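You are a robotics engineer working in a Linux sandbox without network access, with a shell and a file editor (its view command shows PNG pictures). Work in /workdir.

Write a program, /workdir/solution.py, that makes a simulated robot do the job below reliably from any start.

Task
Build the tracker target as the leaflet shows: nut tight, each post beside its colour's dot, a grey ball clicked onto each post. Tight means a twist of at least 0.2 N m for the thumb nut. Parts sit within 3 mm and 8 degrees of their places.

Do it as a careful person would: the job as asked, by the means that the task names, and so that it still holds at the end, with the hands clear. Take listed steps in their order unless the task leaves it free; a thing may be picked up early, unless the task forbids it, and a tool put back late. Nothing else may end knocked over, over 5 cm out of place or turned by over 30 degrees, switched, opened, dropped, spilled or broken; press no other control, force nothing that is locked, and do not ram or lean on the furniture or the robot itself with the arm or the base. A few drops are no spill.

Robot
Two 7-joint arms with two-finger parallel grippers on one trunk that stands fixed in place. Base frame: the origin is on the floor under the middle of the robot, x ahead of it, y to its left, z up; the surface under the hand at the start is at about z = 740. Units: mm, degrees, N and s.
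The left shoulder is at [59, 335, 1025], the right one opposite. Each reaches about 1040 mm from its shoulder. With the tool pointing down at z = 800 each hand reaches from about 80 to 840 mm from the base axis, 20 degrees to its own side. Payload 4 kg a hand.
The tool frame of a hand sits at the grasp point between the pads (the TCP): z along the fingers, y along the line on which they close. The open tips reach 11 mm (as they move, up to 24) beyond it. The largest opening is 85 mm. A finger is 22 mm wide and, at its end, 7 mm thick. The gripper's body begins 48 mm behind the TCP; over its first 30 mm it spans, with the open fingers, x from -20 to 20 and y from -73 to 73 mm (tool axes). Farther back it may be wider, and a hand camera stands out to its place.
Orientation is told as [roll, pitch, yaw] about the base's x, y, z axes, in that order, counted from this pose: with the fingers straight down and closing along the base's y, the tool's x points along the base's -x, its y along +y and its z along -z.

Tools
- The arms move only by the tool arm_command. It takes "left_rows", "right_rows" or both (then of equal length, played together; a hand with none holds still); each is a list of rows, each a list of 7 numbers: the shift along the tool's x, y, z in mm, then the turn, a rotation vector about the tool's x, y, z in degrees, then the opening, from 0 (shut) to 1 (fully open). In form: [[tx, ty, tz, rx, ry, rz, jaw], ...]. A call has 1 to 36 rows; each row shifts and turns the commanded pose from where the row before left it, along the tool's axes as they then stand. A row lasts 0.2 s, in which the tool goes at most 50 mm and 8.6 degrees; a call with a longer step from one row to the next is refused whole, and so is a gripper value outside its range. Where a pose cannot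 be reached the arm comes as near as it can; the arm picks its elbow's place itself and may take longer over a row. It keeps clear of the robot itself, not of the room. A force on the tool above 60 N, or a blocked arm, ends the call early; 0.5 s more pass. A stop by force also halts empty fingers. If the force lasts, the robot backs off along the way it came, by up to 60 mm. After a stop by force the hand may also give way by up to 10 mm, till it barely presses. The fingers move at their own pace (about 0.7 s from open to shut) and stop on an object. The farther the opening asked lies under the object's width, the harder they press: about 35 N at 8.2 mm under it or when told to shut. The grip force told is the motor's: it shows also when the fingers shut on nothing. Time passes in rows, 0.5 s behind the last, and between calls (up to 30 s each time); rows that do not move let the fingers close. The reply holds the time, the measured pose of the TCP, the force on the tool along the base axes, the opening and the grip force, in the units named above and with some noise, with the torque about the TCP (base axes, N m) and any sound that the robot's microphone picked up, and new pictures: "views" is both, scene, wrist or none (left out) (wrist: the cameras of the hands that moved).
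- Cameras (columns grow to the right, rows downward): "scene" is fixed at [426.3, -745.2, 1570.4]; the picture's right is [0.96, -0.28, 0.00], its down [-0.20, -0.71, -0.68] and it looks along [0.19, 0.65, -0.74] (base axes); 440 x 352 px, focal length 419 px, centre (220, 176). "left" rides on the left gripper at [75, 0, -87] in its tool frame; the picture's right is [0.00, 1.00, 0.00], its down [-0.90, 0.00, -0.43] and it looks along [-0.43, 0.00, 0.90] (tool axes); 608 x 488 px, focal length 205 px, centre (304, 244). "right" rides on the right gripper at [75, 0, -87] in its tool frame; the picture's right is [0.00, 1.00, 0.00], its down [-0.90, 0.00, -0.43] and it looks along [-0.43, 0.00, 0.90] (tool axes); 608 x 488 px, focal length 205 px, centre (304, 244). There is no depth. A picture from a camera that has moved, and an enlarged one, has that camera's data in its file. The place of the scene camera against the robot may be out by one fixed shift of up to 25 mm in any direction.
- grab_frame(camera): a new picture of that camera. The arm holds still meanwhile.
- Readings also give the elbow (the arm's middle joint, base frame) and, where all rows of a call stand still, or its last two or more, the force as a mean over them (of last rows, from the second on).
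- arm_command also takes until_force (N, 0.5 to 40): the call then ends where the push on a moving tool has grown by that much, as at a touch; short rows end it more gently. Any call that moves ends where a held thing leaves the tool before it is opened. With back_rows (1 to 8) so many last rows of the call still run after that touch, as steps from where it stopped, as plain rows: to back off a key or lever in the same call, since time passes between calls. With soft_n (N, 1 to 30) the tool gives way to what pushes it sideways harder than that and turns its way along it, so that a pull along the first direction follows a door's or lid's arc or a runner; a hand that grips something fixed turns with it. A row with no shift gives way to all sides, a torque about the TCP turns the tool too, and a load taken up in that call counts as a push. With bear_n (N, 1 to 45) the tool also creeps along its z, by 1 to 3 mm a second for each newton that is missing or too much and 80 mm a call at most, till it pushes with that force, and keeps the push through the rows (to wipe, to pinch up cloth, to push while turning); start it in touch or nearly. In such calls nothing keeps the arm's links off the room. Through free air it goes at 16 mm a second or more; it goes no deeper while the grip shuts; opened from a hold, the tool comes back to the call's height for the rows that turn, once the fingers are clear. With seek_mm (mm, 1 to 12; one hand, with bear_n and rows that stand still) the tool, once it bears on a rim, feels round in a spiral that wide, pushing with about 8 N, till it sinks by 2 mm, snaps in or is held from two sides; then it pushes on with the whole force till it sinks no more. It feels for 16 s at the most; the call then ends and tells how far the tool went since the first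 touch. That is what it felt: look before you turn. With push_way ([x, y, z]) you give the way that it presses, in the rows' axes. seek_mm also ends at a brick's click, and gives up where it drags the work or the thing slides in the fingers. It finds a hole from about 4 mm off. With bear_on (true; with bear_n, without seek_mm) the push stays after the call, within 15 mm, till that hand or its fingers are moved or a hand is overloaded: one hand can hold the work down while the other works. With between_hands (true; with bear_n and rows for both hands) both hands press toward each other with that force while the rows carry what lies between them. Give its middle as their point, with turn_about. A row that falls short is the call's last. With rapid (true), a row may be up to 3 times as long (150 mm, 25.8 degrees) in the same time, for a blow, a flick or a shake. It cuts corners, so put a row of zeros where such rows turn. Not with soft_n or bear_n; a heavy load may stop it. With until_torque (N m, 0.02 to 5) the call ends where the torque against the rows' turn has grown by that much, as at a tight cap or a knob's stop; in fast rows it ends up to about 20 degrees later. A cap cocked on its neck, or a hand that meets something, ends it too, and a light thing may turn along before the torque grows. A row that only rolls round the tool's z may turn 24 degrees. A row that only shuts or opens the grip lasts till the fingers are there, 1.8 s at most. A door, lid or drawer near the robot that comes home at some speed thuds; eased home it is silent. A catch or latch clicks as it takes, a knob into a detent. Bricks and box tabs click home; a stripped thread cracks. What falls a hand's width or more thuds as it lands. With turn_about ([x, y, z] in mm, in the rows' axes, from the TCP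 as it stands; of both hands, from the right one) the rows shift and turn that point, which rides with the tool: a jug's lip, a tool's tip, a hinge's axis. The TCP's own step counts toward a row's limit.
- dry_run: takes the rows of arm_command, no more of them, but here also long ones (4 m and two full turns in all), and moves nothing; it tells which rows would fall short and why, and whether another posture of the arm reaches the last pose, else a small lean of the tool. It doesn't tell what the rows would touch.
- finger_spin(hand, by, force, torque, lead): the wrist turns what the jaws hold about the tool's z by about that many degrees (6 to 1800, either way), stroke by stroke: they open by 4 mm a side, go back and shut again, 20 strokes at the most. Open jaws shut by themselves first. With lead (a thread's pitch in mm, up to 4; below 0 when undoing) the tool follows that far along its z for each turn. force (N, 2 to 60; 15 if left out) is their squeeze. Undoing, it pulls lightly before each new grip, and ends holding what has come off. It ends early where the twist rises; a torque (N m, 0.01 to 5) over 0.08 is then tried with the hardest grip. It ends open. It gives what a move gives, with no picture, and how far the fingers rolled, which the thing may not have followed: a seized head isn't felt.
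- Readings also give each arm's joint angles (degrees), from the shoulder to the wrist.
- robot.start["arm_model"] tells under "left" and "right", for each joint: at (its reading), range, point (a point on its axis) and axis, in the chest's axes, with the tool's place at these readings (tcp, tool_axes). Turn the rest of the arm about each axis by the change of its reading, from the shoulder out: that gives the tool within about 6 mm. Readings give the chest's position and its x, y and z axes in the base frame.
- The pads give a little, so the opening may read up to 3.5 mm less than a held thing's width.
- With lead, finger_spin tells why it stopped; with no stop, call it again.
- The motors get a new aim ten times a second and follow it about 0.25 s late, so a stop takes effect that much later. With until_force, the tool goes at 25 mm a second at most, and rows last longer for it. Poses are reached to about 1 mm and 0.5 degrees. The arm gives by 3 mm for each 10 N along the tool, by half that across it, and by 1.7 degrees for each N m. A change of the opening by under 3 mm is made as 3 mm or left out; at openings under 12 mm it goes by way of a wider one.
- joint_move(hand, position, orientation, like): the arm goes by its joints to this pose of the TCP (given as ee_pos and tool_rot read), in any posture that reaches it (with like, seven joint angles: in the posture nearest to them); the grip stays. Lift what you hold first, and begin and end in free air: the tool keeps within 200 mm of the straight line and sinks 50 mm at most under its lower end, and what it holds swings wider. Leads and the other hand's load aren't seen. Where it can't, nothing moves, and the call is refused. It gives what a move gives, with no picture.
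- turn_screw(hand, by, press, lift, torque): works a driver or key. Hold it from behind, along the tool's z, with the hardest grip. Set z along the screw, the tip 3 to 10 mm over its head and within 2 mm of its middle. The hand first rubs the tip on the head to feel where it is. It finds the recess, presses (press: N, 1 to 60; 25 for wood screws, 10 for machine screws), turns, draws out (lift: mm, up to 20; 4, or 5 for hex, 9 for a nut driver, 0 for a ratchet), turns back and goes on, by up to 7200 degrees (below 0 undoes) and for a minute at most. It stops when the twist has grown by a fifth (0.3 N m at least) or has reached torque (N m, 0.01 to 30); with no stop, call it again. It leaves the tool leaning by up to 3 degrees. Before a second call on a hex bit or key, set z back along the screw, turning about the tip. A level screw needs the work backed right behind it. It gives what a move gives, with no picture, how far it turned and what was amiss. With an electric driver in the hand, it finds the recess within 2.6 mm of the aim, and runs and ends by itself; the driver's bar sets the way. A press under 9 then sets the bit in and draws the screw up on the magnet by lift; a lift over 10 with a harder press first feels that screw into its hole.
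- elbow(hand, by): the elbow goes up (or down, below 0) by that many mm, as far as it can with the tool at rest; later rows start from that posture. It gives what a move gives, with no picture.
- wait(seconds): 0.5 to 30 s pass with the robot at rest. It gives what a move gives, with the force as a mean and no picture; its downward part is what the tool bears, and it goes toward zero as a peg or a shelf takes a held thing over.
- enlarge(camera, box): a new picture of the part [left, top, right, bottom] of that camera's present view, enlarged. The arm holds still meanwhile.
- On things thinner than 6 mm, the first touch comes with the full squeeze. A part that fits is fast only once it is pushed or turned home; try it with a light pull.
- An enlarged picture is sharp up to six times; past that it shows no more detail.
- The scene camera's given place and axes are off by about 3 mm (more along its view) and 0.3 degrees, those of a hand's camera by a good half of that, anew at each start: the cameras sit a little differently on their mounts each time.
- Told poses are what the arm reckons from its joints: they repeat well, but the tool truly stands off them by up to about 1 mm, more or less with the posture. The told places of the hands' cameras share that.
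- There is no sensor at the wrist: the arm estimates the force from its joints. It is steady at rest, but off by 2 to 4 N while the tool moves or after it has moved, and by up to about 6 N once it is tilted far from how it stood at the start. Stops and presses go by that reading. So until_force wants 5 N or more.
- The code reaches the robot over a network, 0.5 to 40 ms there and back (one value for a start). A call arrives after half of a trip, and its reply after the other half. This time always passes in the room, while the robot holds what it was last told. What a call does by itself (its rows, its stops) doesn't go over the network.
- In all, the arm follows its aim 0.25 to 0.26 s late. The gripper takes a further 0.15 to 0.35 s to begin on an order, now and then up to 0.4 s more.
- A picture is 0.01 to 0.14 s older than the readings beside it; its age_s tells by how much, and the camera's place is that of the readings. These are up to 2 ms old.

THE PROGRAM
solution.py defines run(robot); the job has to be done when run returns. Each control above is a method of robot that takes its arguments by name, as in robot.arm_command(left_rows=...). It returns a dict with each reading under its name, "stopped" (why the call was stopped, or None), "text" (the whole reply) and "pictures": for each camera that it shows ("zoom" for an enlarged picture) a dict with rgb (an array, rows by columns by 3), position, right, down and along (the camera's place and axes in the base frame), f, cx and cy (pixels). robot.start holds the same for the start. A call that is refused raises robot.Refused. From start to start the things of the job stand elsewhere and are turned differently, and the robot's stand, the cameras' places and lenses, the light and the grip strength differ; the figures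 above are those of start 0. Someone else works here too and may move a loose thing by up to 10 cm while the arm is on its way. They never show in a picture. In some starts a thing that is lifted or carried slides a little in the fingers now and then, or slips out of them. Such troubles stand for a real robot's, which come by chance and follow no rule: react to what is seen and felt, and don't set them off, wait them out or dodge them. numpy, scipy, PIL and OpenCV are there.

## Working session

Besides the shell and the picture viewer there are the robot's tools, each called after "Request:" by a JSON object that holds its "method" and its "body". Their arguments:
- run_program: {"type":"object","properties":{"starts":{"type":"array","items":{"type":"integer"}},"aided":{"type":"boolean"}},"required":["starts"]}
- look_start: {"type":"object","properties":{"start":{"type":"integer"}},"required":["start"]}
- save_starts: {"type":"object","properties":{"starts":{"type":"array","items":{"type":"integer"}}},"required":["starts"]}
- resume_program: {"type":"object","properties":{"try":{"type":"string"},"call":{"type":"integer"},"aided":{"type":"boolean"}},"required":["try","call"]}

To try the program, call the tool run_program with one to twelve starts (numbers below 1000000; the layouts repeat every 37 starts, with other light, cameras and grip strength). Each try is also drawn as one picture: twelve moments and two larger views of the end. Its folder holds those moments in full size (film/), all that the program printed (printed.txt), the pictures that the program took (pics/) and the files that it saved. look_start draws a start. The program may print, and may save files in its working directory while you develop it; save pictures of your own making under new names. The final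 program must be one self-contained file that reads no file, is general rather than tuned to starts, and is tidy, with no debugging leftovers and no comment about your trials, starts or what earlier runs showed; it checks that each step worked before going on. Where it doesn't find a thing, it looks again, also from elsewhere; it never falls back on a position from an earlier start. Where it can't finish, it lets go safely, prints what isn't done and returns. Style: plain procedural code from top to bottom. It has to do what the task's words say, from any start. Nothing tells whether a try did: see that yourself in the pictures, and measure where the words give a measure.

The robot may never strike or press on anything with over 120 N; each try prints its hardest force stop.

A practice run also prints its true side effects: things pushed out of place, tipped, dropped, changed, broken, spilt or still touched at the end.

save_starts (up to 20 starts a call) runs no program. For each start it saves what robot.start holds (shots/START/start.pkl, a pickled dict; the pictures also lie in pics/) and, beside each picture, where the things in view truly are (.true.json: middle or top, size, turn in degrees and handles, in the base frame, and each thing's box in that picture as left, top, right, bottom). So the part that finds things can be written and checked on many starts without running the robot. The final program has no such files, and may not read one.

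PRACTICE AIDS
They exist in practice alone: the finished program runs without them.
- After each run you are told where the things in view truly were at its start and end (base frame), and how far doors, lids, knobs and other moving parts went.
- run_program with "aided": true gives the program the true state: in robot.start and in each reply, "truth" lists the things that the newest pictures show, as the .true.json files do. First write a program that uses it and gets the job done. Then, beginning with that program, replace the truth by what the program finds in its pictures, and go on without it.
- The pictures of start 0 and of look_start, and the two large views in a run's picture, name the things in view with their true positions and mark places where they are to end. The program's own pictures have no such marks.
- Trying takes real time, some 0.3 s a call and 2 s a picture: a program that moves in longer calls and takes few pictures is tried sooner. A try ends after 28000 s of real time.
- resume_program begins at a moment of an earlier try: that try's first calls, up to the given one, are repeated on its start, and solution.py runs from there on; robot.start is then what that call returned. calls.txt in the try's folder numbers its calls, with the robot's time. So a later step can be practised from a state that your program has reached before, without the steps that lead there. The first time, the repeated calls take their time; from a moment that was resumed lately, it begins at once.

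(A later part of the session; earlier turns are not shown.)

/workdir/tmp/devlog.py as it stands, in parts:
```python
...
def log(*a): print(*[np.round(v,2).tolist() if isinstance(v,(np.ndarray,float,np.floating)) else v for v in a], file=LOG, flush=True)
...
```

```bash
cd /workdir; sed -n '22,135p' runs/012_start22/log.txt | cut -c1-330 | sed 's/\[-\?[0-9]*, -\?[0-9]*, -\?[0-9]*, -\?[0-9]*, -\?[0-9]*, -\?[0-9]*, -\?[0-9]*\]//'
```

```text
close 41 short spacer [456.29, 143.13, 740.0] [-0.07, 0.02, 0.0] True [np.float64(0.87), np.float64(0.85)]
  42 arm_c r 65.6 [449.1, 135.5, 802.9] 44.8 39.8 F [1.3, -0.8, 0.3] w 34.0 0.2   
  43 arm_c r 68.1 [448.9, 135.3, 766.9] 44.9 39.8 F [0.8, -0.2, 1.4] w 34.0 0.0  {'until_force': 10} 
  44 arm_c r 70.4 [448.9, 135.3, 767.1] 44.9 39.8 F [0.8, -0.1, 1.8] w 22.1 43.9   
  45 arm_c r 71.8 [448.7, 135.2, 781.1] 44.9 39.8 F [1.5, 0.3, -0.3] w 22.1 44.2   
  46 arm_c r 73.7 [449.0, 135.6, 822.1] 44.9 39.8 F [1.7, -0.2, -0.9] w 22.1 44.0   
load 47 short spacer 0.41 grip shift [-3.15, 0.81, 2.75] foot [-0.87, 0.81, 4.32] [0.0, 10.58, -0.0]
  48 arm_c r 79.9 [569.0, -145.3, 896.1] 0.2 29.0 F [-0.5, -0.2, 1.1] w 22.1 43.9   
load 49 short spacer 0.59 grip shift [0.64, -0.9, 1.11] foot [-1.83, -0.9, -0.62] [-0.0, -11.57, 0.0]
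seat 50 short spacer on the stem 0.97 89.75 [-0.06, 0.38, 0.0]
  51 arm_c r 81.6 [563.8, -145.2, 895.0] 0.3 40.9 F [0.4, 0.8, 1.1] w 22.1 43.6   
  52 arm_c r 83.4 [564.4, -145.5, 883.4] 0.1 40.8 F [-0.6, 2.0, 1.9] w 22.1 43.8   
over [-0.02, -0.35, 95.93]
  54 arm_c r 88.5 [564.2, -145.1, 785.2] 0.2 40.8 F [0.0, 2.3, 1.1] w 22.1 43.8  {'until_force': 8} 
down [-0.22, 0.11, -2.27]
  56 arm_c r 90.9 [564.3, -145.4, 785.4] 0.1 40.8 F [0.9, 1.6, 1.0] w 33.6 0.1   
  57 arm_c r 92.2 [564.3, -145.4, 810.6] 0.2 40.8 F [-0.4, -0.1, 0.0] w 33.6 0.1   
PLAN star on the stem [724.82, 190.71, 740.0] left 1.11 -105 10 True [576.08, -145.46, 776.0] 0.12
  58 arm_c r 97.0 [513.9, -298.7, 882.4] 0.1 20.6 F [-0.7, 0.2, 0.0] w 33.6 0.0   
  59 arm_c r 101.5 [379.8, -450.2, 980.2] 0.2 0.3 F [-1.7, 2.3, 0.4] w 33.6 0.1   
  60 arm_c l 107.3 [604.0, 352.5, 898.3] -57.6 5.5 F [-1.1, -0.3, 1.2] w 42.4 0.0   
  61 arm_c l 112.3 [725.1, 191.2, 827.3] -104.8 9.9 F [0.2, -1.2, 1.5] w 42.4 0.0   
close 63 star [723.88, 191.4, 740.0] [-0.94, 0.69, 0.0] True [np.float64(0.89)]
  64 arm_c l 113.3 [724.3, 192.6, 808.3] -104.8 9.8 F [-0.1, -1.4, 2.8] w 42.4 0.1   
  65 arm_c l 115.8 [724.7, 191.9, 772.6] -104.8 9.8 F [1.6, -0.7, 0.9] w 42.4 0.0  {'until_force': 10} 
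  66 arm_c l 118.5 [724.0, 191.3, 773.0] -105.3 9.9 F [-1.4, 0.6, 3.2] w 30.9 43.8   
  67 arm_c l 119.8 [724.5, 191.3, 786.2] -105.3 9.8 F [-0.2, -1.4, -0.1] w 30.9 44.0   
  68 arm_c l 121.7 [723.9, 191.8, 827.5] -105.3 9.8 F [0.8, -0.5, 0.4] w 30.9 43.3   
load 69 star 0.64 grip shift [0.62, -0.09, 0.74] foot [0.56, -0.09, 0.73] [-0.02, -0.23, 0.11]
  70 arm_c l 124.7 [723.1, 131.9, 1002.4] -91.5 10.2 F [-0.5, 0.3, 0.6] w 30.9 44.0   ['left hand out of reach, approached as far as the arm can: row 12 (row 12: joint 4 at its end (1 is at the shoulder); short by 16.0 mm and 2.0 degrees)']
  71 arm_c l 130.8 [547.2, 105.4, 872.5] -38.3 10.4 F [1.5, -0.1, 0.9] w 30.9 43.8   
  72 joint l 134.4 [575.3, -145.5, 896.0] 0.7 10.1 F [0.0, 0.2, -0.3] w 30.9 43.6   
  73 arm_c l 135.7 [575.4, -145.3, 896.5] 0.7 10.1 F [0.0, 0.1, -0.3] w 30.9 43.7   
load 74 star 0.66 grip shift [0.15, 0.32, -0.1] foot [0.09, 0.32, -0.11] [0.0, -0.25, -0.02]
seat 75 star on the stem 0.92 34.99 [-0.27, 0.26, 0.0]
  76 arm_c l 136.6 [575.4, -145.3, 896.4] 0.7 10.1 F [0.0, 0.1, -0.3] w 30.9 44.0   
  77 arm_c l 138.3 [574.7, -144.9, 885.7] 0.7 10.1 F [-0.5, -1.2, 0.2] w 30.9 44.0   
over [-0.31, 0.19, 76.2]
  79 arm_c l 142.7 [574.5, -145.3, 809.2] 0.8 10.7 F [-0.3, -0.7, 2.7] w 30.9 43.7  {'until_force': 8} 
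down [-0.16, -0.32, -0.29]
  81 arm_c l 145.0 [574.4, -145.2, 807.1] 0.7 10.3 F [-0.2, -0.4, 1.4] w 42.4 0.0   
  82 arm_c l 146.4 [574.4, -145.1, 832.3] 0.7 10.3 F [-0.6, -0.1, 1.5] w 42.4 0.0   
PLAN long spacer on the stem [710.2, -149.89, 740.0] right 0.09 15 15 True [576.08, -145.46, 792.0] -14.88
  83 arm_c l 152.8 [571.4, 232.9, 910.5] 0.4 5.1 F [-0.7, -2.4, 2.4] w 42.4 0.1   
  84 arm_c l 158.7 [379.6, 449.8, 980.0] 0.0 -0.2 F [0.3, 0.1, 0.8] w 42.4 0.1   
  85 arm_c r 163.3 [591.3, -321.2, 897.1] 8.3 8.5 F [-1.3, 0.2, -0.2] w 33.6 0.2   
  86 arm_c r 167.8 [706.6, -151.4, 833.7] 15.0 15.1 F [-0.8, -0.3, 1.0] w 33.6 0.0   
close 88 long spacer [709.59, -149.44, 740.0] [-0.6, 0.45, 0.0] True [np.float64(0.94), np.float64(0.91)]
  89 arm_c r 168.8 [706.1, -151.9, 814.2] 15.0 15.1 F [0.3, 0.4, 2.1] w 33.6 0.0   
  90 arm_c r 171.3 [705.8, -151.4, 778.4] 15.0 15.1 F [-1.2, 0.3, 0.4] w 33.6 0.0  {'until_force': 10} 
  91 arm_c r 173.8 [705.8, -151.3, 778.5] 15.0 15.1 F [-1.2, 0.4, 0.5] w 21.6 43.6   
  92 arm_c r 175.1 [705.9, -150.9, 792.6] 15.0 15.1 F [-1.1, 0.1, 0.7] w 21.6 43.7   
  93 arm_c r 177.1 [706.2, -151.3, 833.5] 15.0 15.1 F [-1.7, 0.6, -1.1] w 21.6 43.8   
load 94 long spacer 0.55 grip shift [-1.07, 0.26, 0.72] foot [-1.75, 0.26, 0.53] [0.0, -1.61, -0.0]
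  95 arm_c r 181.9 [572.6, -145.7, 901.5] 0.0 16.6 F [-2.3, 0.9, 0.6] w 21.6 43.7   
load 96 long spacer 0.53 grip shift [1.06, -0.42, -0.67] foot [1.94, -0.42, -0.42] [-0.0, 2.11, 0.0]
seat 97 long spacer on the stem 0.92 37.53 [-0.5, 0.38, 0.0]
  98 arm_c r 182.9 [571.8, -145.9, 901.3] -0.0 14.4 F [-2.0, 0.1, 1.5] w 21.6 44.3   
  99 arm_c r 184.6 [571.4, -145.4, 890.3] -0.0 14.4 F [-1.9, 0.2, 1.9] w 21.6 43.6   
over [-0.29, -0.18, 59.7]
  101 arm_c r 188.4 [572.8, -145.4, 830.4] -0.0 14.5 F [1.6, 2.0, 4.5] w 20.4 43.2  {'until_force': 8} 
down [1.18, -0.18, -0.19]
  103 arm_c r 191.6 [572.9, -145.4, 830.4] -0.0 14.4 F [0.6, -0.1, 0.3] w 34.4 0.0   
  104 arm_c r 192.9 [572.0, -145.8, 853.6] -0.0 14.5 F [0.6, 0.8, -0.7] w 34.4 0.0   
PLAN bar on the stem [699.38, 6.77, 740.0] left 0.46 15 10 True [576.08, -145.46, 822.0] 0.12
  105 arm_c r 200.8 [380.8, -450.1, 979.8] -0.2 -0.1 F [0.3, 0.5, 0.7] w 34.4 0.2   
  106 arm_c l 206.6 [616.5, 259.1, 894.6] 8.5 5.4 F [0.8, -1.2, -0.3] w 42.4 0.0   
  107 arm_c l 212.3 [698.2, 6.2, 826.7] 14.9 9.8 F [-0.4, -0.8, 1.0] w 42.4 0.1   
close 109 bar [698.69, 7.27, 740.0] [-0.69, 0.5, 0.0] True [np.float64(0.9)]
  110 arm_c l 213.4 [696.8, 6.9, 806.1] 14.4 10.2 F [0.4, 0.7, 2.4] w 42.4 0.1   
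  111 arm_c l 215.9 [697.0, 6.5, 771.3] 14.4 10.2 F [-1.6, 0.1, 1.1] w 42.4 0.1  {'until_force': 10} 
  112 arm_c l 218.3 [697.1, 6.5, 771.5] 14.4 10.2 F [-1.5, 0.1, 1.1] w 30.9 43.7   
  113 arm_c l 219.6 [697.1, 6.4, 785.8] 14.4 10.2 F [-0.7, -1.3, -1.3] w 30.9 44.4   
  114 arm_c l 221.5 [697.2, 7.0, 826.4] 14.4 10.2 F [-0.9, -0.5, -0.9] w 30.9 43.5   
load 115 bar 0.75 grip shift [-0.79, -0.02, 1.01] foot [-0.97, -0.02, 0.97] [0.0, -0.73, -0.01]
  116 arm_c l 229.3 [575.0, -144.2, 894.1] -85.8 10.6 F [0.8, 0.8, 0.2] w 30.9 43.5   
load 117 bar 0.75 grip shift [-0.09, 0.11, -0.27] foot [-0.07, 0.11, -0.27] [0.01, 0.1, -0.04]
seat 118 bar on the stem 0.96 105.92 [-1.14, 0.54, 0.0]
  119 arm_c l 230.2 [573.9, -144.8, 893.7] -86.3 10.6 F [0.9, -0.2, 0.3] w 30.9 43.8   
  120 arm_c l 231.9 [573.7, -144.4, 882.9] -86.3 10.6 F [0.4, -0.7, 1.3] w 30.9 44.1   
over [-1.31, -0.55, 28.53]
  122 arm_c l 234.5 [574.8, -143.6, 853.5] -86.3 10.6 F [0.8, 0.6, 4.1] w 30.9 43.5  {'until_force': 8} 
down [-0.1, 0.25, -0.87]
  124 arm_c l 236.9 [573.9, -143.9, 851.8] -86.3 10.6 F [-1.0, -1.0, 2.5] w 42.0 0.3   
  125 arm_c l 238.2 [573.8, -143.9, 876.3] -86.3 10.6 F [0.3, -0.3, -0.6] w 42.0 0.0   
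PLAN thumb nut tight [589.78, -269.44, 740.0] right 0.39 30 0 True [574.94, -144.92, 838.0] -15.18
  126 arm_c l 244.2 [566.1, 248.2, 932.8] -40.5 4.9 F [0.4, -1.6, -0.2] w 42.0 0.1   
  127 arm_c l 249.9 [379.9, 449.3, 979.9] -0.0 -0.1 F [-0.5, -0.5, 1.2] w 42.0 0.0   
  128 arm_c r 256.2 [590.1, -269.7, 820.8] 30.1 -0.2 F [-1.5, 0.1, 0.9] w 38.4 0.0   
close 130 thumb nut [588.28, -268.97, 740.0] [-1.5, 0.47, 0.0] True [np.float64(0.86), np.float64(0.86)]
  131 arm_c r 257.4 [588.4, -269.8, 800.6] 30.1 -0.2 F [-1.6, 1.2, 1.0] w 38.4 0.0   
  132 arm_c r 260.0 [588.0, -269.1, 765.4] 30.1 -0.2 F [-1.0, -0.2, 0.8] w 38.4 0.0  {'until_force': 10} 
  133 arm_c r 262.3 [588.0, -269.1, 765.5] 30.1 -0.1 F [-0.8, -0.3, 1.1] w 25.6 43.8   
  134 arm_c r 263.6 [588.0, -268.7, 780.1] 30.1 -0.2 F [-1.9, 0.3, -0.3] w 25.6 43.8   
  135 arm_c r 265.5 [588.3, -268.7, 821.0] 30.1 -0.2 F [-2.1, -0.3, -0.4] w 25.6 43.7   
load 136 thumb nut 0.67 grip shift [-0.39, 0.27, 0.64] foot [-0.74, 0.27, 0.63] [-0.0, -1.82, 0.0]
  137 arm_c r 270.0 [553.2, -151.1, 888.1] 14.9 1.5 F [-1.1, -0.2, 0.5] w 25.6 44.0   
load 138 thumb nut 0.66 grip shift [0.0, -0.0, 0.07] foot [0.09, -0.0, 0.08] [0.0, 0.44, 0.0]
seat 139 thumb nut tight 0.85 156.26 [0.1, -0.3, 0.0]
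  140 arm_c r 271.2 [574.8, -145.6, 887.4] 14.9 1.4 F [-1.4, 0.8, 0.2] w 25.6 43.7   
  141 arm_c r 272.9 [575.1, -145.3, 876.9] 14.9 1.0 F [-1.3, 0.3, 0.4] w 25.6 44.2   
over [0.33, -0.28, 12.69]
  143 arm_c r 275.2 [574.5, -144.9, 868.5] 15.0 1.1 F [-0.9, 0.3, 0.9] w 23.9 44.1  {'until_force': 8} ["STOP:stopped in row 8 (right hand): the force on the tool changed by as much as was asked; the commanded pose now lies on the row's line, as far along as the tool got"]
down [-0.23, 0.18, 4.29]
  144 finge r 335.2 [574.9, -144.7, 866.1] 4.2 1.1 F [-1.1, 0.3, 0.6] w 35.9 0.1  {'by': 1500, 'force': 15, 'torque': 0.3, 'lead': 1.0} ['fingers rolled: 730.0', 'strokes: 5']
spin [0.16, 0.05, 1.89] 
  145 finge r 406.4 [574.1, -144.7, 863.9] 4.0 0.6 F [-0.4, 0.0, 0.0] w 35.9 0.1  {'by': 1500, 'force': 15, 'torque': 0.3, 'lead': 1.0} ['fingers rolled: 900.0', 'strokes: 6']
spin [-0.87, -0.11, -0.3] 
  146 finge r 459.6 [575.1, -144.6, 862.3] 32.3 -0.6 F [-1.4, 0.2, -0.3] w 35.9 0.1  {'by': 1500, 'force': 15, 'torque': 0.3, 'lead': 1.0} ['STOP:the twist at the wrist rose to the torque asked for', 'fingers rolled: 506.0', 'strokes: 5']
spin [-0.16, 0.0, -1.9] 
  148 arm_c r 461.6 [575.1, -144.6, 862.3] 32.3 -0.6 F [-1.4, 0.2, -0.3] w 39.3 0.1   
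  149 arm_c r 462.9 [574.6, -144.7, 887.2] 32.3 -0.6 F [-2.5, 0.5, -0.3] w 39.3 0.0   
PLAN red post on the star [400.51, 32.85, 740.0] right 0.04 60 15 True [539.3, -67.33, 782.0] -29.88
  150 arm_c r 468.7 [398.8, 30.3, 833.8] 59.7 14.9 F [-0.7, -0.2, 1.3] w 23.9 0.1   
```

View /workdir/runs/012_start22/film.png

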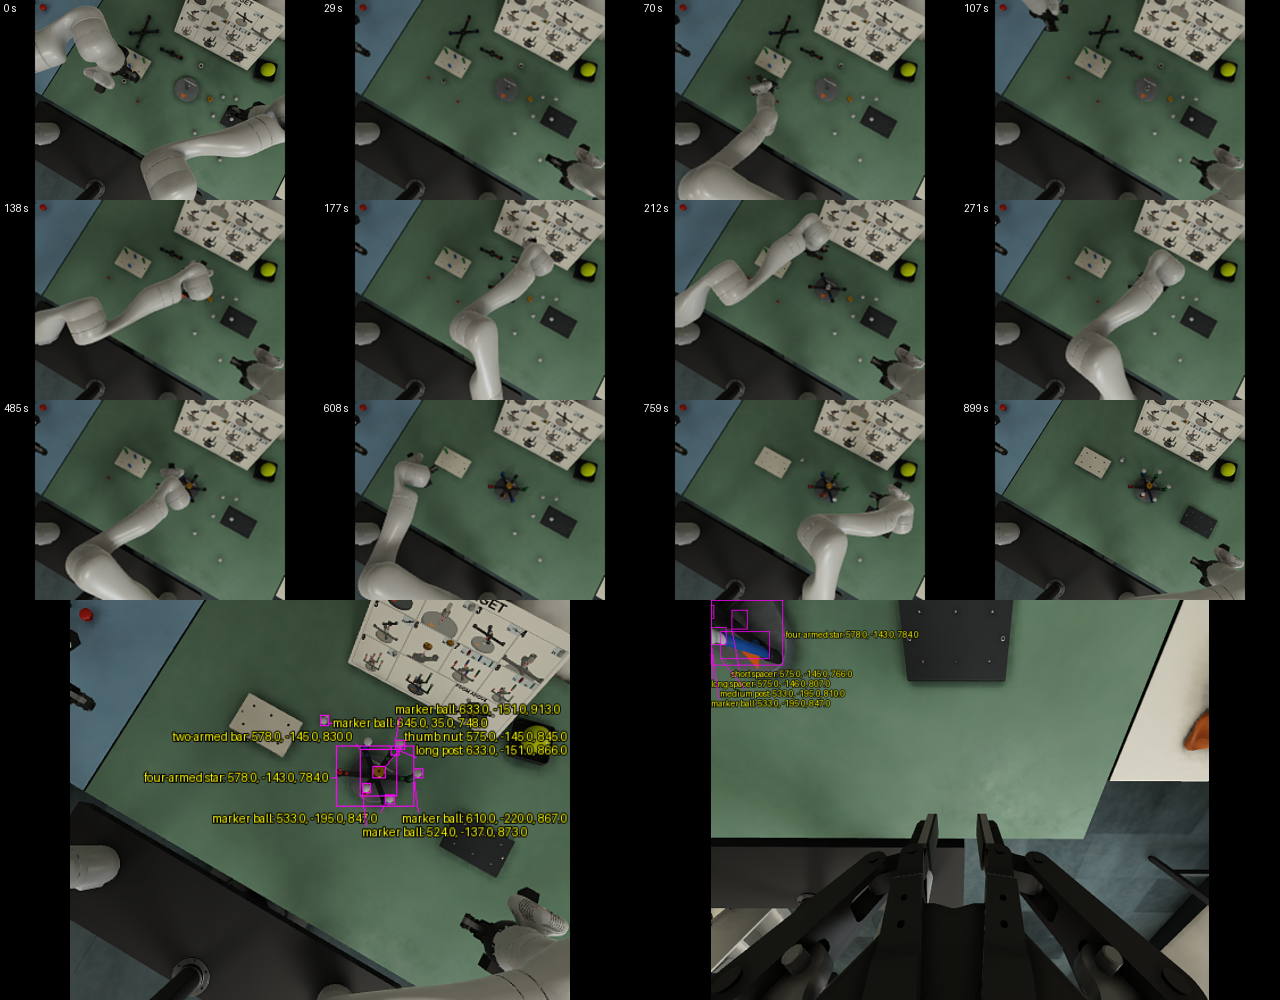

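```bash
cd /workdir; cat > tmp/lg.sh <<'E'
#!/bin/bash
# compact log: notes and stops only
awk '/^ +[0-9]+ /{ if ($0 ~ /STOP|reach|sound|Sound|click|thud|heard|\[.[a-z]/) print; next} {print}' /workdir/runs/$1/log.txt | sed -e 's/\[-\?[0-9]*, -\?[0-9]*, -\?[0-9]*, -\?[0-9]*, -\?[0-9]*, -\?[0-9]*, -\?[0-9]*\]//' -e 's/np.float64//g' -e 's/stopped in row \([0-9]*\) ([a-z]* hand): the force on the tool changed by as much as was asked; the commanded pose now lies on the row.s line, as far along as the tool got/touch/' | cut -c1-${2:-260}
E
chmod +x tmp/lg.sh; tmp/lg.sh 012_start22 | sed -n '/^PLAN red post on the star/,$p'
```

```text
PLAN red post on the star [400.51, 32.85, 740.0] right 0.04 60 15 True [539.3, -67.33, 782.0] -29.88
MOVED green post [587.82, 104.34, 744.0] [572.0, 102.8, 746.0] 0.65
close 152 red post [401.03, 32.61, 740.0] [0.52, -0.24, 0.0] True [(0.88), (0.88)]
load 158 red post 0.63 grip shift [-0.85, 0.89, 0.7] foot [-0.77, 0.89, 0.72] [-0.0, 0.17, 0.0]
load 160 red post 0.68 grip shift [-0.49, -0.08, 0.89] foot [-0.35, -0.08, 0.92] [-0.0, 0.31, 0.0]
seat 161 red post on the star 0.83 146.52 [0.44, -0.26, 0.0]
over [0.01, 0.52, 13.01]
down [-0.29, -0.38, -1.39]
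pushed [-0.06, -0.16, -4.19]
PLAN blue post on the star [533.48, 154.49, 744.0] right 0.01 45 15 True [533.5, -195.84, 782.0] -29.88
MOVED green post [572.0, 102.8, 746.0] [589.23, 95.86, 744.0] 0.67
close 172 blue post [533.51, 154.69, 744.0] [0.03, 0.2, 0.0] True [(0.79), (0.79)]
load 178 blue post 0.63 grip shift [-0.57, 0.89, 0.7] foot [-0.46, 0.89, 0.73] [0.0, 0.14, 0.0]
load 180 blue post 0.79 grip shift [-1.0, -0.38, 1.17] foot [-0.6, -0.38, 1.28] [0.0, 0.5, -0.0]
seat 181 blue post on the star 0.87 150.7 [-0.57, 0.45, 0.0]
over [0.95, 0.55, 13.67]
down [-0.35, -0.26, -1.54]
pushed [1.84, 0.36, -4.43]
PLAN blue post on the star [587.33, 154.42, 744.0] right 0.02 45 15 True [621.98, -89.94, 782.0] -14.88
close 192 blue post [587.34, 154.71, 744.0] [0.01, 0.29, 0.0] True [(0.75), (0.75)]
load 198 blue post 0.6 grip shift [-0.29, 0.53, 0.22] foot [-0.44, 0.53, 0.18] [0.0, -0.19, -0.0]
load 200 blue post 0.74 grip shift [-1.23, 0.46, 0.97] foot [-0.46, 0.46, 1.17] [-0.0, 0.96, 0.0]
seat 201 blue post on the star 0.76 115.44 [0.69, -0.92, 0.0]
over [-0.18, 0.28, 12.24]
down [-0.25, -0.38, -1.98]
pushed [2.5, 1.49, -3.94]
PLAN green post on the star [589.23, 95.86, 744.0] right 0.02 45 15 True [610.63, -219.44, 782.0] -29.88
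close 212 green post [587.63, 104.66, 744.0] [-1.59, 8.8, 0.0] True [(0.04), (0.67)]
PLAN green post on the star [587.64, 104.64, 744.0] right 0.02 45 15 True [610.63, -219.44, 782.0] -29.88
close 215 green post [587.37, 104.38, 744.0] [-0.27, -0.26, 0.0] True [(0.67), (0.67)]
load 221 green post 0.57 grip shift [0.0, 0.89, -0.49] foot [0.07, 0.89, -0.48] [0.0, 0.06, -0.0]
load 223 green post 0.65 grip shift [-0.37, -0.6, 0.66] foot [-0.23, -0.6, 0.69] [-0.0, 0.13, 0.0]
seat 224 green post on the star 0.87 142.27 [-0.91, -0.62, 0.0]
over [-0.07, -0.51, 13.34]
down [0.03, -0.31, -0.96]
pushed [2.18, 0.3, -3.12]
PLAN red post on the bar [433.03, 217.11, 740.0] right 0.03 60 15 True [523.41, -137.97, 828.0] -30.18
close 236 red post [433.07, 216.79, 740.0] [0.04, -0.32, 0.0] True [(0.9), (0.9)]
load 242 red post 0.62 grip shift [-0.36, 0.65, 0.45] foot [-0.41, 0.65, 0.43] [-0.0, -0.12, 0.0]
load 244 red post 0.63 grip shift [-1.24, -0.17, 1.93] foot [-0.62, -0.17, 2.09] [0.0, 1.37, 0.0]
seat 245 red post on the bar 0.75 137.12 [0.78, 0.36, 0.0]
over [-0.14, 0.15, 13.07]
down [-0.87, -0.52, -1.54]
pushed [-0.16, 0.01, -6.42]
PLAN green post on the bar [587.1, 205.08, 744.0] right 0.02 45 15 True [632.71, -150.15, 828.0] -30.18
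close 256 green post [587.53, 204.72, 744.0] [0.43, -0.36, 0.0] True [(0.66), (0.66)]
load 262 green post 0.63 grip shift [-0.32, 0.65, -0.18] foot [-0.34, 0.65, -0.18] [0.0, -0.01, 0.0]
load 264 green post 0.65 grip shift [0.75, -0.68, -0.82] foot [0.99, -0.68, -0.76] [-0.0, 0.22, -0.0]
seat 265 green post on the bar 0.72 106.45 [0.58, -0.89, 0.0]
over [1.46, -0.89, 12.88]
down [0.23, -0.04, -1.32]
pushed [3.65, 0.36, -1.57]
PLAN ball on the red post on the star [524.47, -320.73, 740.0] right 0.07 0 10 True [539.74, -67.59, 817.0] 30.12
close 276 ball [523.55, -320.24, 740.0] [-0.92, 0.49, 0.0] True [(0.95), (0.95)]
load 282 ball 0.38 grip shift [-0.0, 0.18, -0.45] foot [0.1, 0.18, -0.44] [-0.0, 0.38, 0.0]
load 284 ball 0.4 grip shift [0.19, 0.28, -0.47] foot [0.06, 0.28, -0.49] [0.0, -0.52, 0.0]
seat 285 ball on the red post on the star 0.93 68.16 [1.34, 0.68, 0.0]
over [1.11, 0.51, 8.36]
  289 arm_c r 697.9 [540.6, -68.1, 850.2] 29.9 10.5 F [-2.7, 1.9, 2.4] w 18.1 44.2  {'until_force': 8} ["STOP:touch"]
down [2.19, -0.54, 4.97]
pushed [5.05, 0.81, 4.2]
  291 arm_c r 717.1 [543.9, -67.1, 849.6] 30.0 10.8 F [-2.5, 1.7, 6.9] w 18.1 43.7  {'bear_n': 22, 'push_way': 1, 'seek_mm': 4} ['the right tool went since the first touch: [0.6, -0.2, 0.1]']
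sought [5.55, 0.66, 4.38]
PLAN ball on the blue post on the star [630.19, -319.67, 740.0] right 0.01 0 15 True [532.93, -195.4, 837.0] 15.12
close 297 ball [629.05, -318.75, 740.0] [-1.14, 0.92, 0.0] True [(0.96), (0.96)]
load 303 ball 0.37 grip shift [-0.07, 0.14, 0.01] foot [-0.34, 0.14, -0.06] [-0.0, -1.1, 0.0]
load 305 ball 0.37 grip shift [0.18, 0.22, -0.04] foot [0.1, 0.22, -0.06] [-0.0, -0.34, 0.0]
seat 306 ball on the blue post on the star 0.91 66.68 [0.17, 0.01, 0.0]
over [0.36, -0.16, 8.76]
down [1.36, -1.36, -0.34]
  311 arm_c r 749.3 [531.9, -196.8, 862.8] 15.0 17.3 F [-3.0, 1.1, 17.6] w 18.1 44.2  {'bear_n': 22, 'push_way': 1} ['heard: snap']
pushed [3.28, -0.53, -2.08]
PLAN ball on the blue post on the star [653.76, -379.05, 740.0] right 0.18 0 20 True [622.67, -90.86, 837.0] 0.12
close 317 ball [652.8, -377.87, 740.0] [-0.96, 1.18, 0.0] True [(0.96), (0.96)]
load 323 ball 0.39 grip shift [0.06, 0.16, -0.17] foot [-0.14, 0.16, -0.24] [-0.0, -0.84, -0.0]
load 325 ball 0.37 grip shift [0.4, 0.09, -0.36] foot [0.76, 0.09, -0.23] [-0.0, 1.48, 0.0]
seat 326 ball on the blue post on the star 0.72 52.41 [-0.26, 0.44, 0.0]
over [0.12, 0.48, 8.69]
down [0.01, 0.13, -0.19]
  331 arm_c r 782.7 [617.6, -89.6, 863.6] -0.1 20.4 F [-3.7, -0.2, 20.5] w 18.1 43.9  {'bear_n': 22, 'push_way': 1} ['heard: snap']
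pushed [1.81, 0.51, -1.32]
PLAN ball on the green post on the star [406.88, -282.58, 740.0] right 0.36 15 0 True [609.72, -220.06, 857.0] 0.12
close 337 ball [406.17, -282.13, 740.0] [-0.71, 0.46, 0.0] True [(0.7), (0.7)]
load 343 ball 0.31 grip shift [-0.1, 0.57, -0.21] foot [0.06, 0.57, -0.22] [-0.0, 0.63, 0.0]
load 345 ball 0.43 grip shift [-0.29, -0.29, 0.06] foot [-0.14, -0.29, 0.06] [0.0, 0.57, 0.0]
seat 346 ball on the green post on the star 0.91 66.68 [0.84, 0.04, 0.0]
over [0.16, -0.09, 8.35]
down [0.61, -0.38, -0.55]
  351 arm_c r 816.5 [612.5, -220.2, 883.6] 15.2 -1.6 F [-4.3, 1.0, 22.1] w 18.1 43.9  {'bear_n': 22, 'push_way': 1} ['heard: snap']
pushed [2.03, -0.25, -1.95]
PLAN ball on the red post on the bar [553.22, -403.61, 748.0] right 0.08 0 15 True [524.19, -137.62, 863.0] 29.82
close 357 ball [552.51, -402.83, 748.0] [-0.71, 0.77, 0.0] True [(0.93)]
load 363 ball 0.26 grip shift [0.56, -0.02, -0.5] foot [0.33, -0.02, -0.56] [0.0, -0.94, -0.0]
load 365 ball 0.36 grip shift [-0.31, 0.45, -0.28] foot [-0.35, 0.45, -0.29] [0.0, -0.19, -0.0]
seat 366 ball on the red post on the bar 0.9 65.66 [0.45, 0.14, 0.0]
over [0.58, -0.2, 8.6]
down [-0.1, -0.73, -0.7]
  371 arm_c r 849.5 [522.5, -139.1, 888.4] 30.5 15.6 F [-5.3, 0.5, 20.5] w 17.6 43.6  {'bear_n': 22, 'push_way': 1} ['heard: snap']
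pushed [0.78, -0.27, -1.97]
PLAN ball on the green post on the bar [355.93, -447.95, 740.0] right 0.66 -15 -5 True [633.29, -151.04, 903.0] 29.82
close 377 ball [355.39, -446.58, 740.0] [-0.54, 1.37, 0.0] True [(0.79), (0.79)]
load 383 ball 0.31 grip shift [-0.32, -0.38, -0.18] foot [0.02, -0.38, -0.21] [-0.0, 1.34, 0.0]
load 385 ball 0.39 grip shift [-0.1, 0.61, 0.16] foot [-0.01, 0.61, 0.15] [0.0, 0.34, 0.0]
seat 386 ball on the green post on the bar 0.86 62.79 [0.25, -0.02, 0.0]
over [-0.01, -1.3, 7.49]
down [0.52, -1.04, -0.61]
  391 arm_c r 886.8 [635.5, -151.5, 928.2] 14.4 -6.4 F [-3.9, 1.1, 21.6] w 18.5 43.9  {'bear_n': 22, 'push_way': 1} ['heard: snap']
pushed [1.08, -0.68, -2.22]
```

```bash
cd /workdir && ls && wc -l src/*.py && cat src/a_head.py src/b_parts.py src/c_arm.py
```

```text
__pycache__
pics
runs
shots
solution.py
src
start0
tmp
   99 src/a_head.py
   97 src/b_parts.py
   97 src/c_arm.py
  100 src/d_cam.py
   93 src/e_fit.py
  204 src/f_find.py
  168 src/g_plan.py
  114 src/h_look.py
  182 src/i_work.py
 1154 total
"""Builds the tracker target: spacers, star and bar onto the stem, nut tight, six posts, six balls.

Lengths are in mm, angles in degrees, forces in N. A pose is a pair (place, axes) in the base frame.
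"""
from functools import cache
from types import SimpleNamespace

import cv2
import numpy as np
from scipy.ndimage import gaussian_filter1d
from scipy.spatial.transform import Rotation

TABLE = 740.0
UP = np.array([0.0, 0.0, 1.0])
SIDE = {"left": 1, "right": -1}
FULL_OPENING = 85.0
READ_ZERO = np.diag([-1.0, 1.0, -1.0])      # the tool's axes where its orientation reads [0, 0, 0]

cell = SimpleNamespace()                    # the robot, its last readings and what is known of the table


class Trouble(Exception):
    """A step did not go as it should; the text says what was noticed."""


# ---------------------------------------------------------------- geometry

def turn(vector):
    return Rotation.from_rotvec(vector, degrees=True).as_matrix()


def turn_of(axes):
    return Rotation.from_matrix(axes).as_rotvec(degrees=True)


def bearing(vector):
    return np.degrees(np.arctan2(vector[1], vector[0]))


def along(angle):
    return np.array([np.cos(np.radians(angle)), np.sin(np.radians(angle)), 0.0])


def wrap(angle):
    return (angle + 180) % 360 - 180


def length(vector):
    return float(np.linalg.norm(vector))


def placed(points, pose):
    return np.asarray(points) @ pose[1].T + pose[0]


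def compose(outer, inner):
    return placed(inner[0], outer), outer[1] @ inner[1]


def inverse(pose):
    return -pose[1].T @ pose[0], pose[1].T


def raised(pose, by):
    return pose[0] + by * UP, pose[1]


def tool_axes(heading, tilt):
    """The hand with its camera toward `heading` and its fingers tilted that way from straight down."""
    return turn(heading * UP) @ turn([0, -tilt, 0]) @ np.diag([1.0, -1.0, -1.0])


def heading_and_tilt(axes):
    heading = bearing(axes[:, 1]) + 90
    return heading, np.degrees(np.arctan2(axes[:, 2] @ along(heading), -axes[2, 2]))


def ring(radius, z, at=(0, 0)):
    angles = np.linspace(0, 2 * np.pi, 40, endpoint=False)
    return np.c_[at[0] + radius * np.cos(angles), at[1] + radius * np.sin(angles), np.full(40, z)]


def lathe(*profile, at=(0, 0)):
    return np.vstack([ring(radius, z, at) for radius, z in profile])


def sphere(radius, z):
    return lathe(*[(radius * np.sin(a), z + radius * np.cos(a)) for a in np.linspace(0.08, np.pi - 0.08, 20)])


def block(xs, ys, zs, spacing=1e9):
    """The corners of a box, or with `spacing` a grid of points all over its faces."""
    ticks = [np.linspace(a, b, max(2, int(np.ceil(abs(b - a) / spacing)) + 1)) for a, b in (xs, ys, zs)]
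    grid = np.stack(np.meshgrid(*ticks, indexing="ij"), -1)
    outer = np.ones(grid.shape[:3], bool)
    outer[1:-1, 1:-1, 1:-1] = False
    return grid[outer]


# ---------------------------------------------------------------- shapes of things

DOT_HEIGHT = 7.0


def solid(points, colour=None):
    """A convex piece; with a colour, its outline is looked for in pictures."""
    return SimpleNamespace(points=points, colour=colour, flat=False)


def mark(points, colour):
    """A patch on an upper face."""
    return SimpleNamespace(points=points, colour=colour, flat=True)


def part_kind(name, family, colour, shapes, middle, grip, bite, lean=90, **more):
    """A kind of part, with its foot at the origin and its axis along z.

    `middle` and `grip` are the heights of its body's middle and of the point to hold, `bite` is how far the pads
    reach below that point, and `lean` is the tilt of its axis when it lies on its side.
    """
    height = max(shape.points[:, 2].max() for shape in shapes)
    return SimpleNamespace(name=name, family=family, colour=colour, shapes=shapes, middle=middle, grip=grip, bite=bite,
                           lean=lean, height=round(height), width=round(2 * shapes[0].points[:, 0].max()), **more)


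def spacer_kind(name, height):
    shapes = [solid(lathe((11, 0), (11, height))), mark(ring(10.9, height - 0.3), "light"),
              mark(ring(6.4, height - 0.4), "dark")]
    return part_kind(name, "spacer", "light", shapes, height / 2, height - 5, 11)


def post_kind(colour, body):
    top = 10 + body
    shapes = [solid(lathe((5.9, 10), (5.9, top - 2), (4.9, top)), colour), solid(lathe((2, 0), (2.9, 1), (2.9, 10)), "any"),
              solid(lathe((1.5, top), (1.5, top + 5.5), (1, top + 6)), "any")]
    return part_kind(colour + " post", "post", colour, shapes, 10 + body / 2, top - 8, 13)


def frame_kind(name, sockets):
    """Sockets are (colour of the dot, bearing, radius); the flat of the hub's hole faces -x."""
    shapes, dots, seats = [solid(lathe((14.3, 0), (14.9, 1), (14.9, 15), (14.3, 16)), "dark")], [], []
    for colour, angle, radius in sockets:
        seats.append((colour, radius * along(angle) + 16 * UP))
        dots.append((colour, (radius - 17) * along(angle) + DOT_HEIGHT * UP))
        shapes += [solid(lathe((8.2, 0), (8.8, 1), (8.8, 15), (8.2, 16), at=seats[-1][1]), "dark"),
                   solid(block((0, radius), (-5.8, 5.8), (0, DOT_HEIGHT)) @ turn(angle * UP).T, "dark"),
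                   mark(ring(5, DOT_HEIGHT, dots[-1][1]), colour)]
    return part_kind(name, "frame", "dark", shapes, 8, 15, 6.7, dots=dict(dots), seats=seats)


SHORT_SPACER, LONG_SPACER = spacer_kind("short spacer", 20), spacer_kind("long spacer", 30)
POSTS = {colour: post_kind(colour, body) for colour, body in (("red", 25), ("blue", 45), ("green", 65))}
STAR = frame_kind("star", [("red", 115, 86), ("blue", -130, 66), ("blue", 50, 72), ("green", -65, 82)])
BAR = frame_kind("bar", [("red", 172.5, 52), ("green", -5, 58)])
NUT = part_kind("thumb nut", "nut", "brass", [solid(lathe((13, 5), (13, 15)), "brass"), solid(lathe((8, 0), (8, 5))),
                                              mark(ring(3, 15), "dark")], 10, 11, 7.5)
BALL = part_kind("ball", "ball", "grey", [solid(sphere(9.5, 14.5), "grey"), solid(lathe((5.5, 0), (5.5, 7)), "grey")],
                 14.5, 14.5, 11, lean=74)
STOCK = [SHORT_SPACER, STAR, LONG_SPACER, BAR, NUT] + 2 * list(POSTS.values()) + 6 * [BALL]

BASE_TOP, STEM_TOP = 16.0, 109.0
ARROW = np.array([[-52.7, 0, BASE_TOP], [-31, 13.6, BASE_TOP], [-31, -13.6, BASE_TOP]])
BASE = [solid(lathe((60, 0), (60, BASE_TOP - 1)), "any"), mark(ARROW, "orange"),
        solid(lathe((6, BASE_TOP), (6, 92.5), (3, 97))), solid(lathe((3, 97), (3, STEM_TOP)))]
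PLATE = np.array([100.0, 160.0])            # the size of the post rack and of the ball tray
RACK_TOP, RACK_HOLES, TRAY_TOP = 14.0, 4.0, 8.0


def finger_tip(opening):
    """How far the tips reach beyond the TCP."""
    return 24.3 - 0.96 * (57.15 - np.sqrt(57.15 ** 2 - (opening / 2 - 5) ** 2))


def gripper_boxes(opening):
    """The hand as boxes in its tool frame: first what rides on the fingers, then its body."""
    half, tip = opening / 2, finger_tip(opening)
    finger = [((-11, 11), (half, half + 7), (tip - 37, tip)), ((-11, 11), (half, half + 13), (tip - 40, tip - 6)),
              ((-19.5, 19.5), (half + 2, half + 14), (tip - 52, tip - 42)),
              ((-14, 14), (half + 7, half + 30), (tip - 60, tip - 40)), ((-14, 14), (20, max(half + 30, 66)), (-85, -48))]
    body = [((-20, 20), (-45, 45), (-100, -48)), ((-38, 38), (-38, 38), (-160, -98)),
            ((-56, -31), (-20, 20), (-120, -83)), ((36, 98), (-22, 22), (-170, -83)), ((-55, 55), (-55, 55), (-330, -160))]
    return finger + [(xs, (-ys[1], -ys[0]), zs) for xs, ys, zs in finger] + body


def pad_shapes(opening):
    """Both pads with their rounded tips, and the backing that hides their outer edges."""
    half, tip = opening / 2, finger_tip(opening)
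    arc = ring(5, 0)[:, :2]
    face = np.vstack([arc + [-6, tip - 5], arc + [6, tip - 5], [[-11, tip - 37.3], [11, tip - 37.3]]])
    shapes = []
    for side in (1, -1):
        shapes.append(solid(np.vstack([np.insert(face, 1, side * y, 1) for y in (half, half + 7)]), "dark"))
        shapes.append(solid(block((-11, 11), (side * (half + 1), side * (half + 30)), (tip - 60, tip - 8))))
    return shapes


# ---------------------------------------------------------------- arms

def order(name, **arguments):
    reply = getattr(cell.robot, name)(**arguments)
    if "left_ee_pos" in reply:
        cell.reading = reply
    return reply


def tool_pose(hand):
    axes = Rotation.from_euler("xyz", cell.reading[hand + "_tool_rot"], degrees=True).as_matrix() @ READ_ZERO
    return np.array(cell.reading[hand + "_ee_pos"], float), axes


def measure_arm(hand):
    model = cell.reading["arm_model"][hand]
    joints = np.array(model["point"])
    return SimpleNamespace(
        shoulder=joints[1] @ np.array(cell.reading["chest axes"]) + cell.reading["chest position"],
        upper=length(joints[3] - joints[1]), fore=length(joints[5] - joints[3]), hand=length(model["tcp"] - joints[5]),
        aim=tool_pose(hand), opening=FULL_OPENING, lens=np.zeros(3), gains=None, load=None, hold=None)


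def arm_bearing(hand, pose):
    arm = cell.arms[hand]
    return bearing(pose[0] - arm.hand * pose[1][:, 2] - arm.shoulder)


def strain(hand, pose):
    """How awkward a pose is for the arm: 0 if easy, infinite if out of reach."""
    arm = cell.arms[hand]
    wrist = pose[0] - arm.hand * pose[1][:, 2]
    span = length(wrist - arm.shoulder)
    spare = arm.upper + arm.fore - span
    heading, tilt = heading_and_tilt(pose[1])
    swing = abs(wrap(heading - arm_bearing(hand, pose)))
    if spare < 5 or span < 285 or wrist[0] < 190 or swing > 135 or SIDE[hand] * pose[0][1] < -260:
        return np.inf
    out = (wrist - arm.shoulder) / span
    down = (out[2] * out - UP) / length(out[2] * out - UP)
    fold = np.arccos((arm.fore ** 2 + span ** 2 - arm.upper ** 2) / (2 * arm.fore * span))
    bend = np.degrees(np.arccos((np.cos(fold) * out + np.sin(fold) * down) @ pose[1][:, 2]))
    if bend > 105:
        return np.inf
    sideways = abs(np.sin(np.radians(tilt))) * min(swing, 90) / 30
    return (max(0, 1 - spare / 40) + max(0, 350 - span) / 60 + max(0, 15 - bend) / 30 + (swing / 130) ** 2
            + sideways ** 2)


def play(hand, poses, step=25.0, rest=3, **options):
    """Leads the tool straight through the poses in rows of at most `step`, rests, and gives the last reply."""
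    arm = cell.arms[hand]
    place, axes = arm.aim
    rows = []
    for next_place, next_axes in poses:
        spin = turn_of(axes.T @ next_axes)
        count = int(max(1, np.ceil(length(next_place - place) / step), np.ceil(length(spin) / 8)))
        for _ in range(count):
            rows.append([*(axes.T @ (next_place - place) / count), *(spin / count)])
            axes = axes @ turn(spin / count)
        place = next_place
    rows = np.insert(np.array(rows + rest * [[0.0] * 6]), 6, arm.opening / FULL_OPENING, 1)
    arm.aim = place, axes
    for batch in np.array_split(rows, int(np.ceil(len(rows) / 36))):
        reply = order("arm_command", **{hand + "_rows": batch.tolist()}, **options)
        if reply["stopped"]:
            break
    if reply["stopped"] or "bear_n" in options or not is_at(hand, arm.aim):
        arm.aim = tool_pose(hand)
    return reply


def is_at(hand, pose):
    place, axes = tool_pose(hand)
    return length(place - pose[0]) < 4 and length(turn_of(axes.T @ pose[1])) < 2


def swing_to(hand, pose):
    """Goes to a pose in free air by the joints, and so untangles the arm."""
    direction = arm_bearing(hand, pose)
    roll = wrap(heading_and_tilt(pose[1])[0] - direction)
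    like = [-SIDE[hand] * direction, 35, 0, 85, 0, 55, -SIDE[hand] * roll]
    orientation = Rotation.from_matrix(pose[1] @ READ_ZERO).as_euler("xyz", degrees=True)
    try:
        order("joint_move", hand=hand, position=pose[0].tolist(), orientation=orientation.tolist(),
              like=[float(angle) for angle in like])
    except cell.robot.Refused as refusal:
        raise Trouble(f"the {hand} arm can't get to its pose ({refusal})")
    cell.arms[hand].aim = pose if is_at(hand, pose) else tool_pose(hand)


def set_opening(hand, opening):
    cell.arms[hand].opening = float(np.clip(opening, 0, FULL_OPENING))
    play(hand, [], rest=7)
    return cell.reading[hand + "_width"]
```

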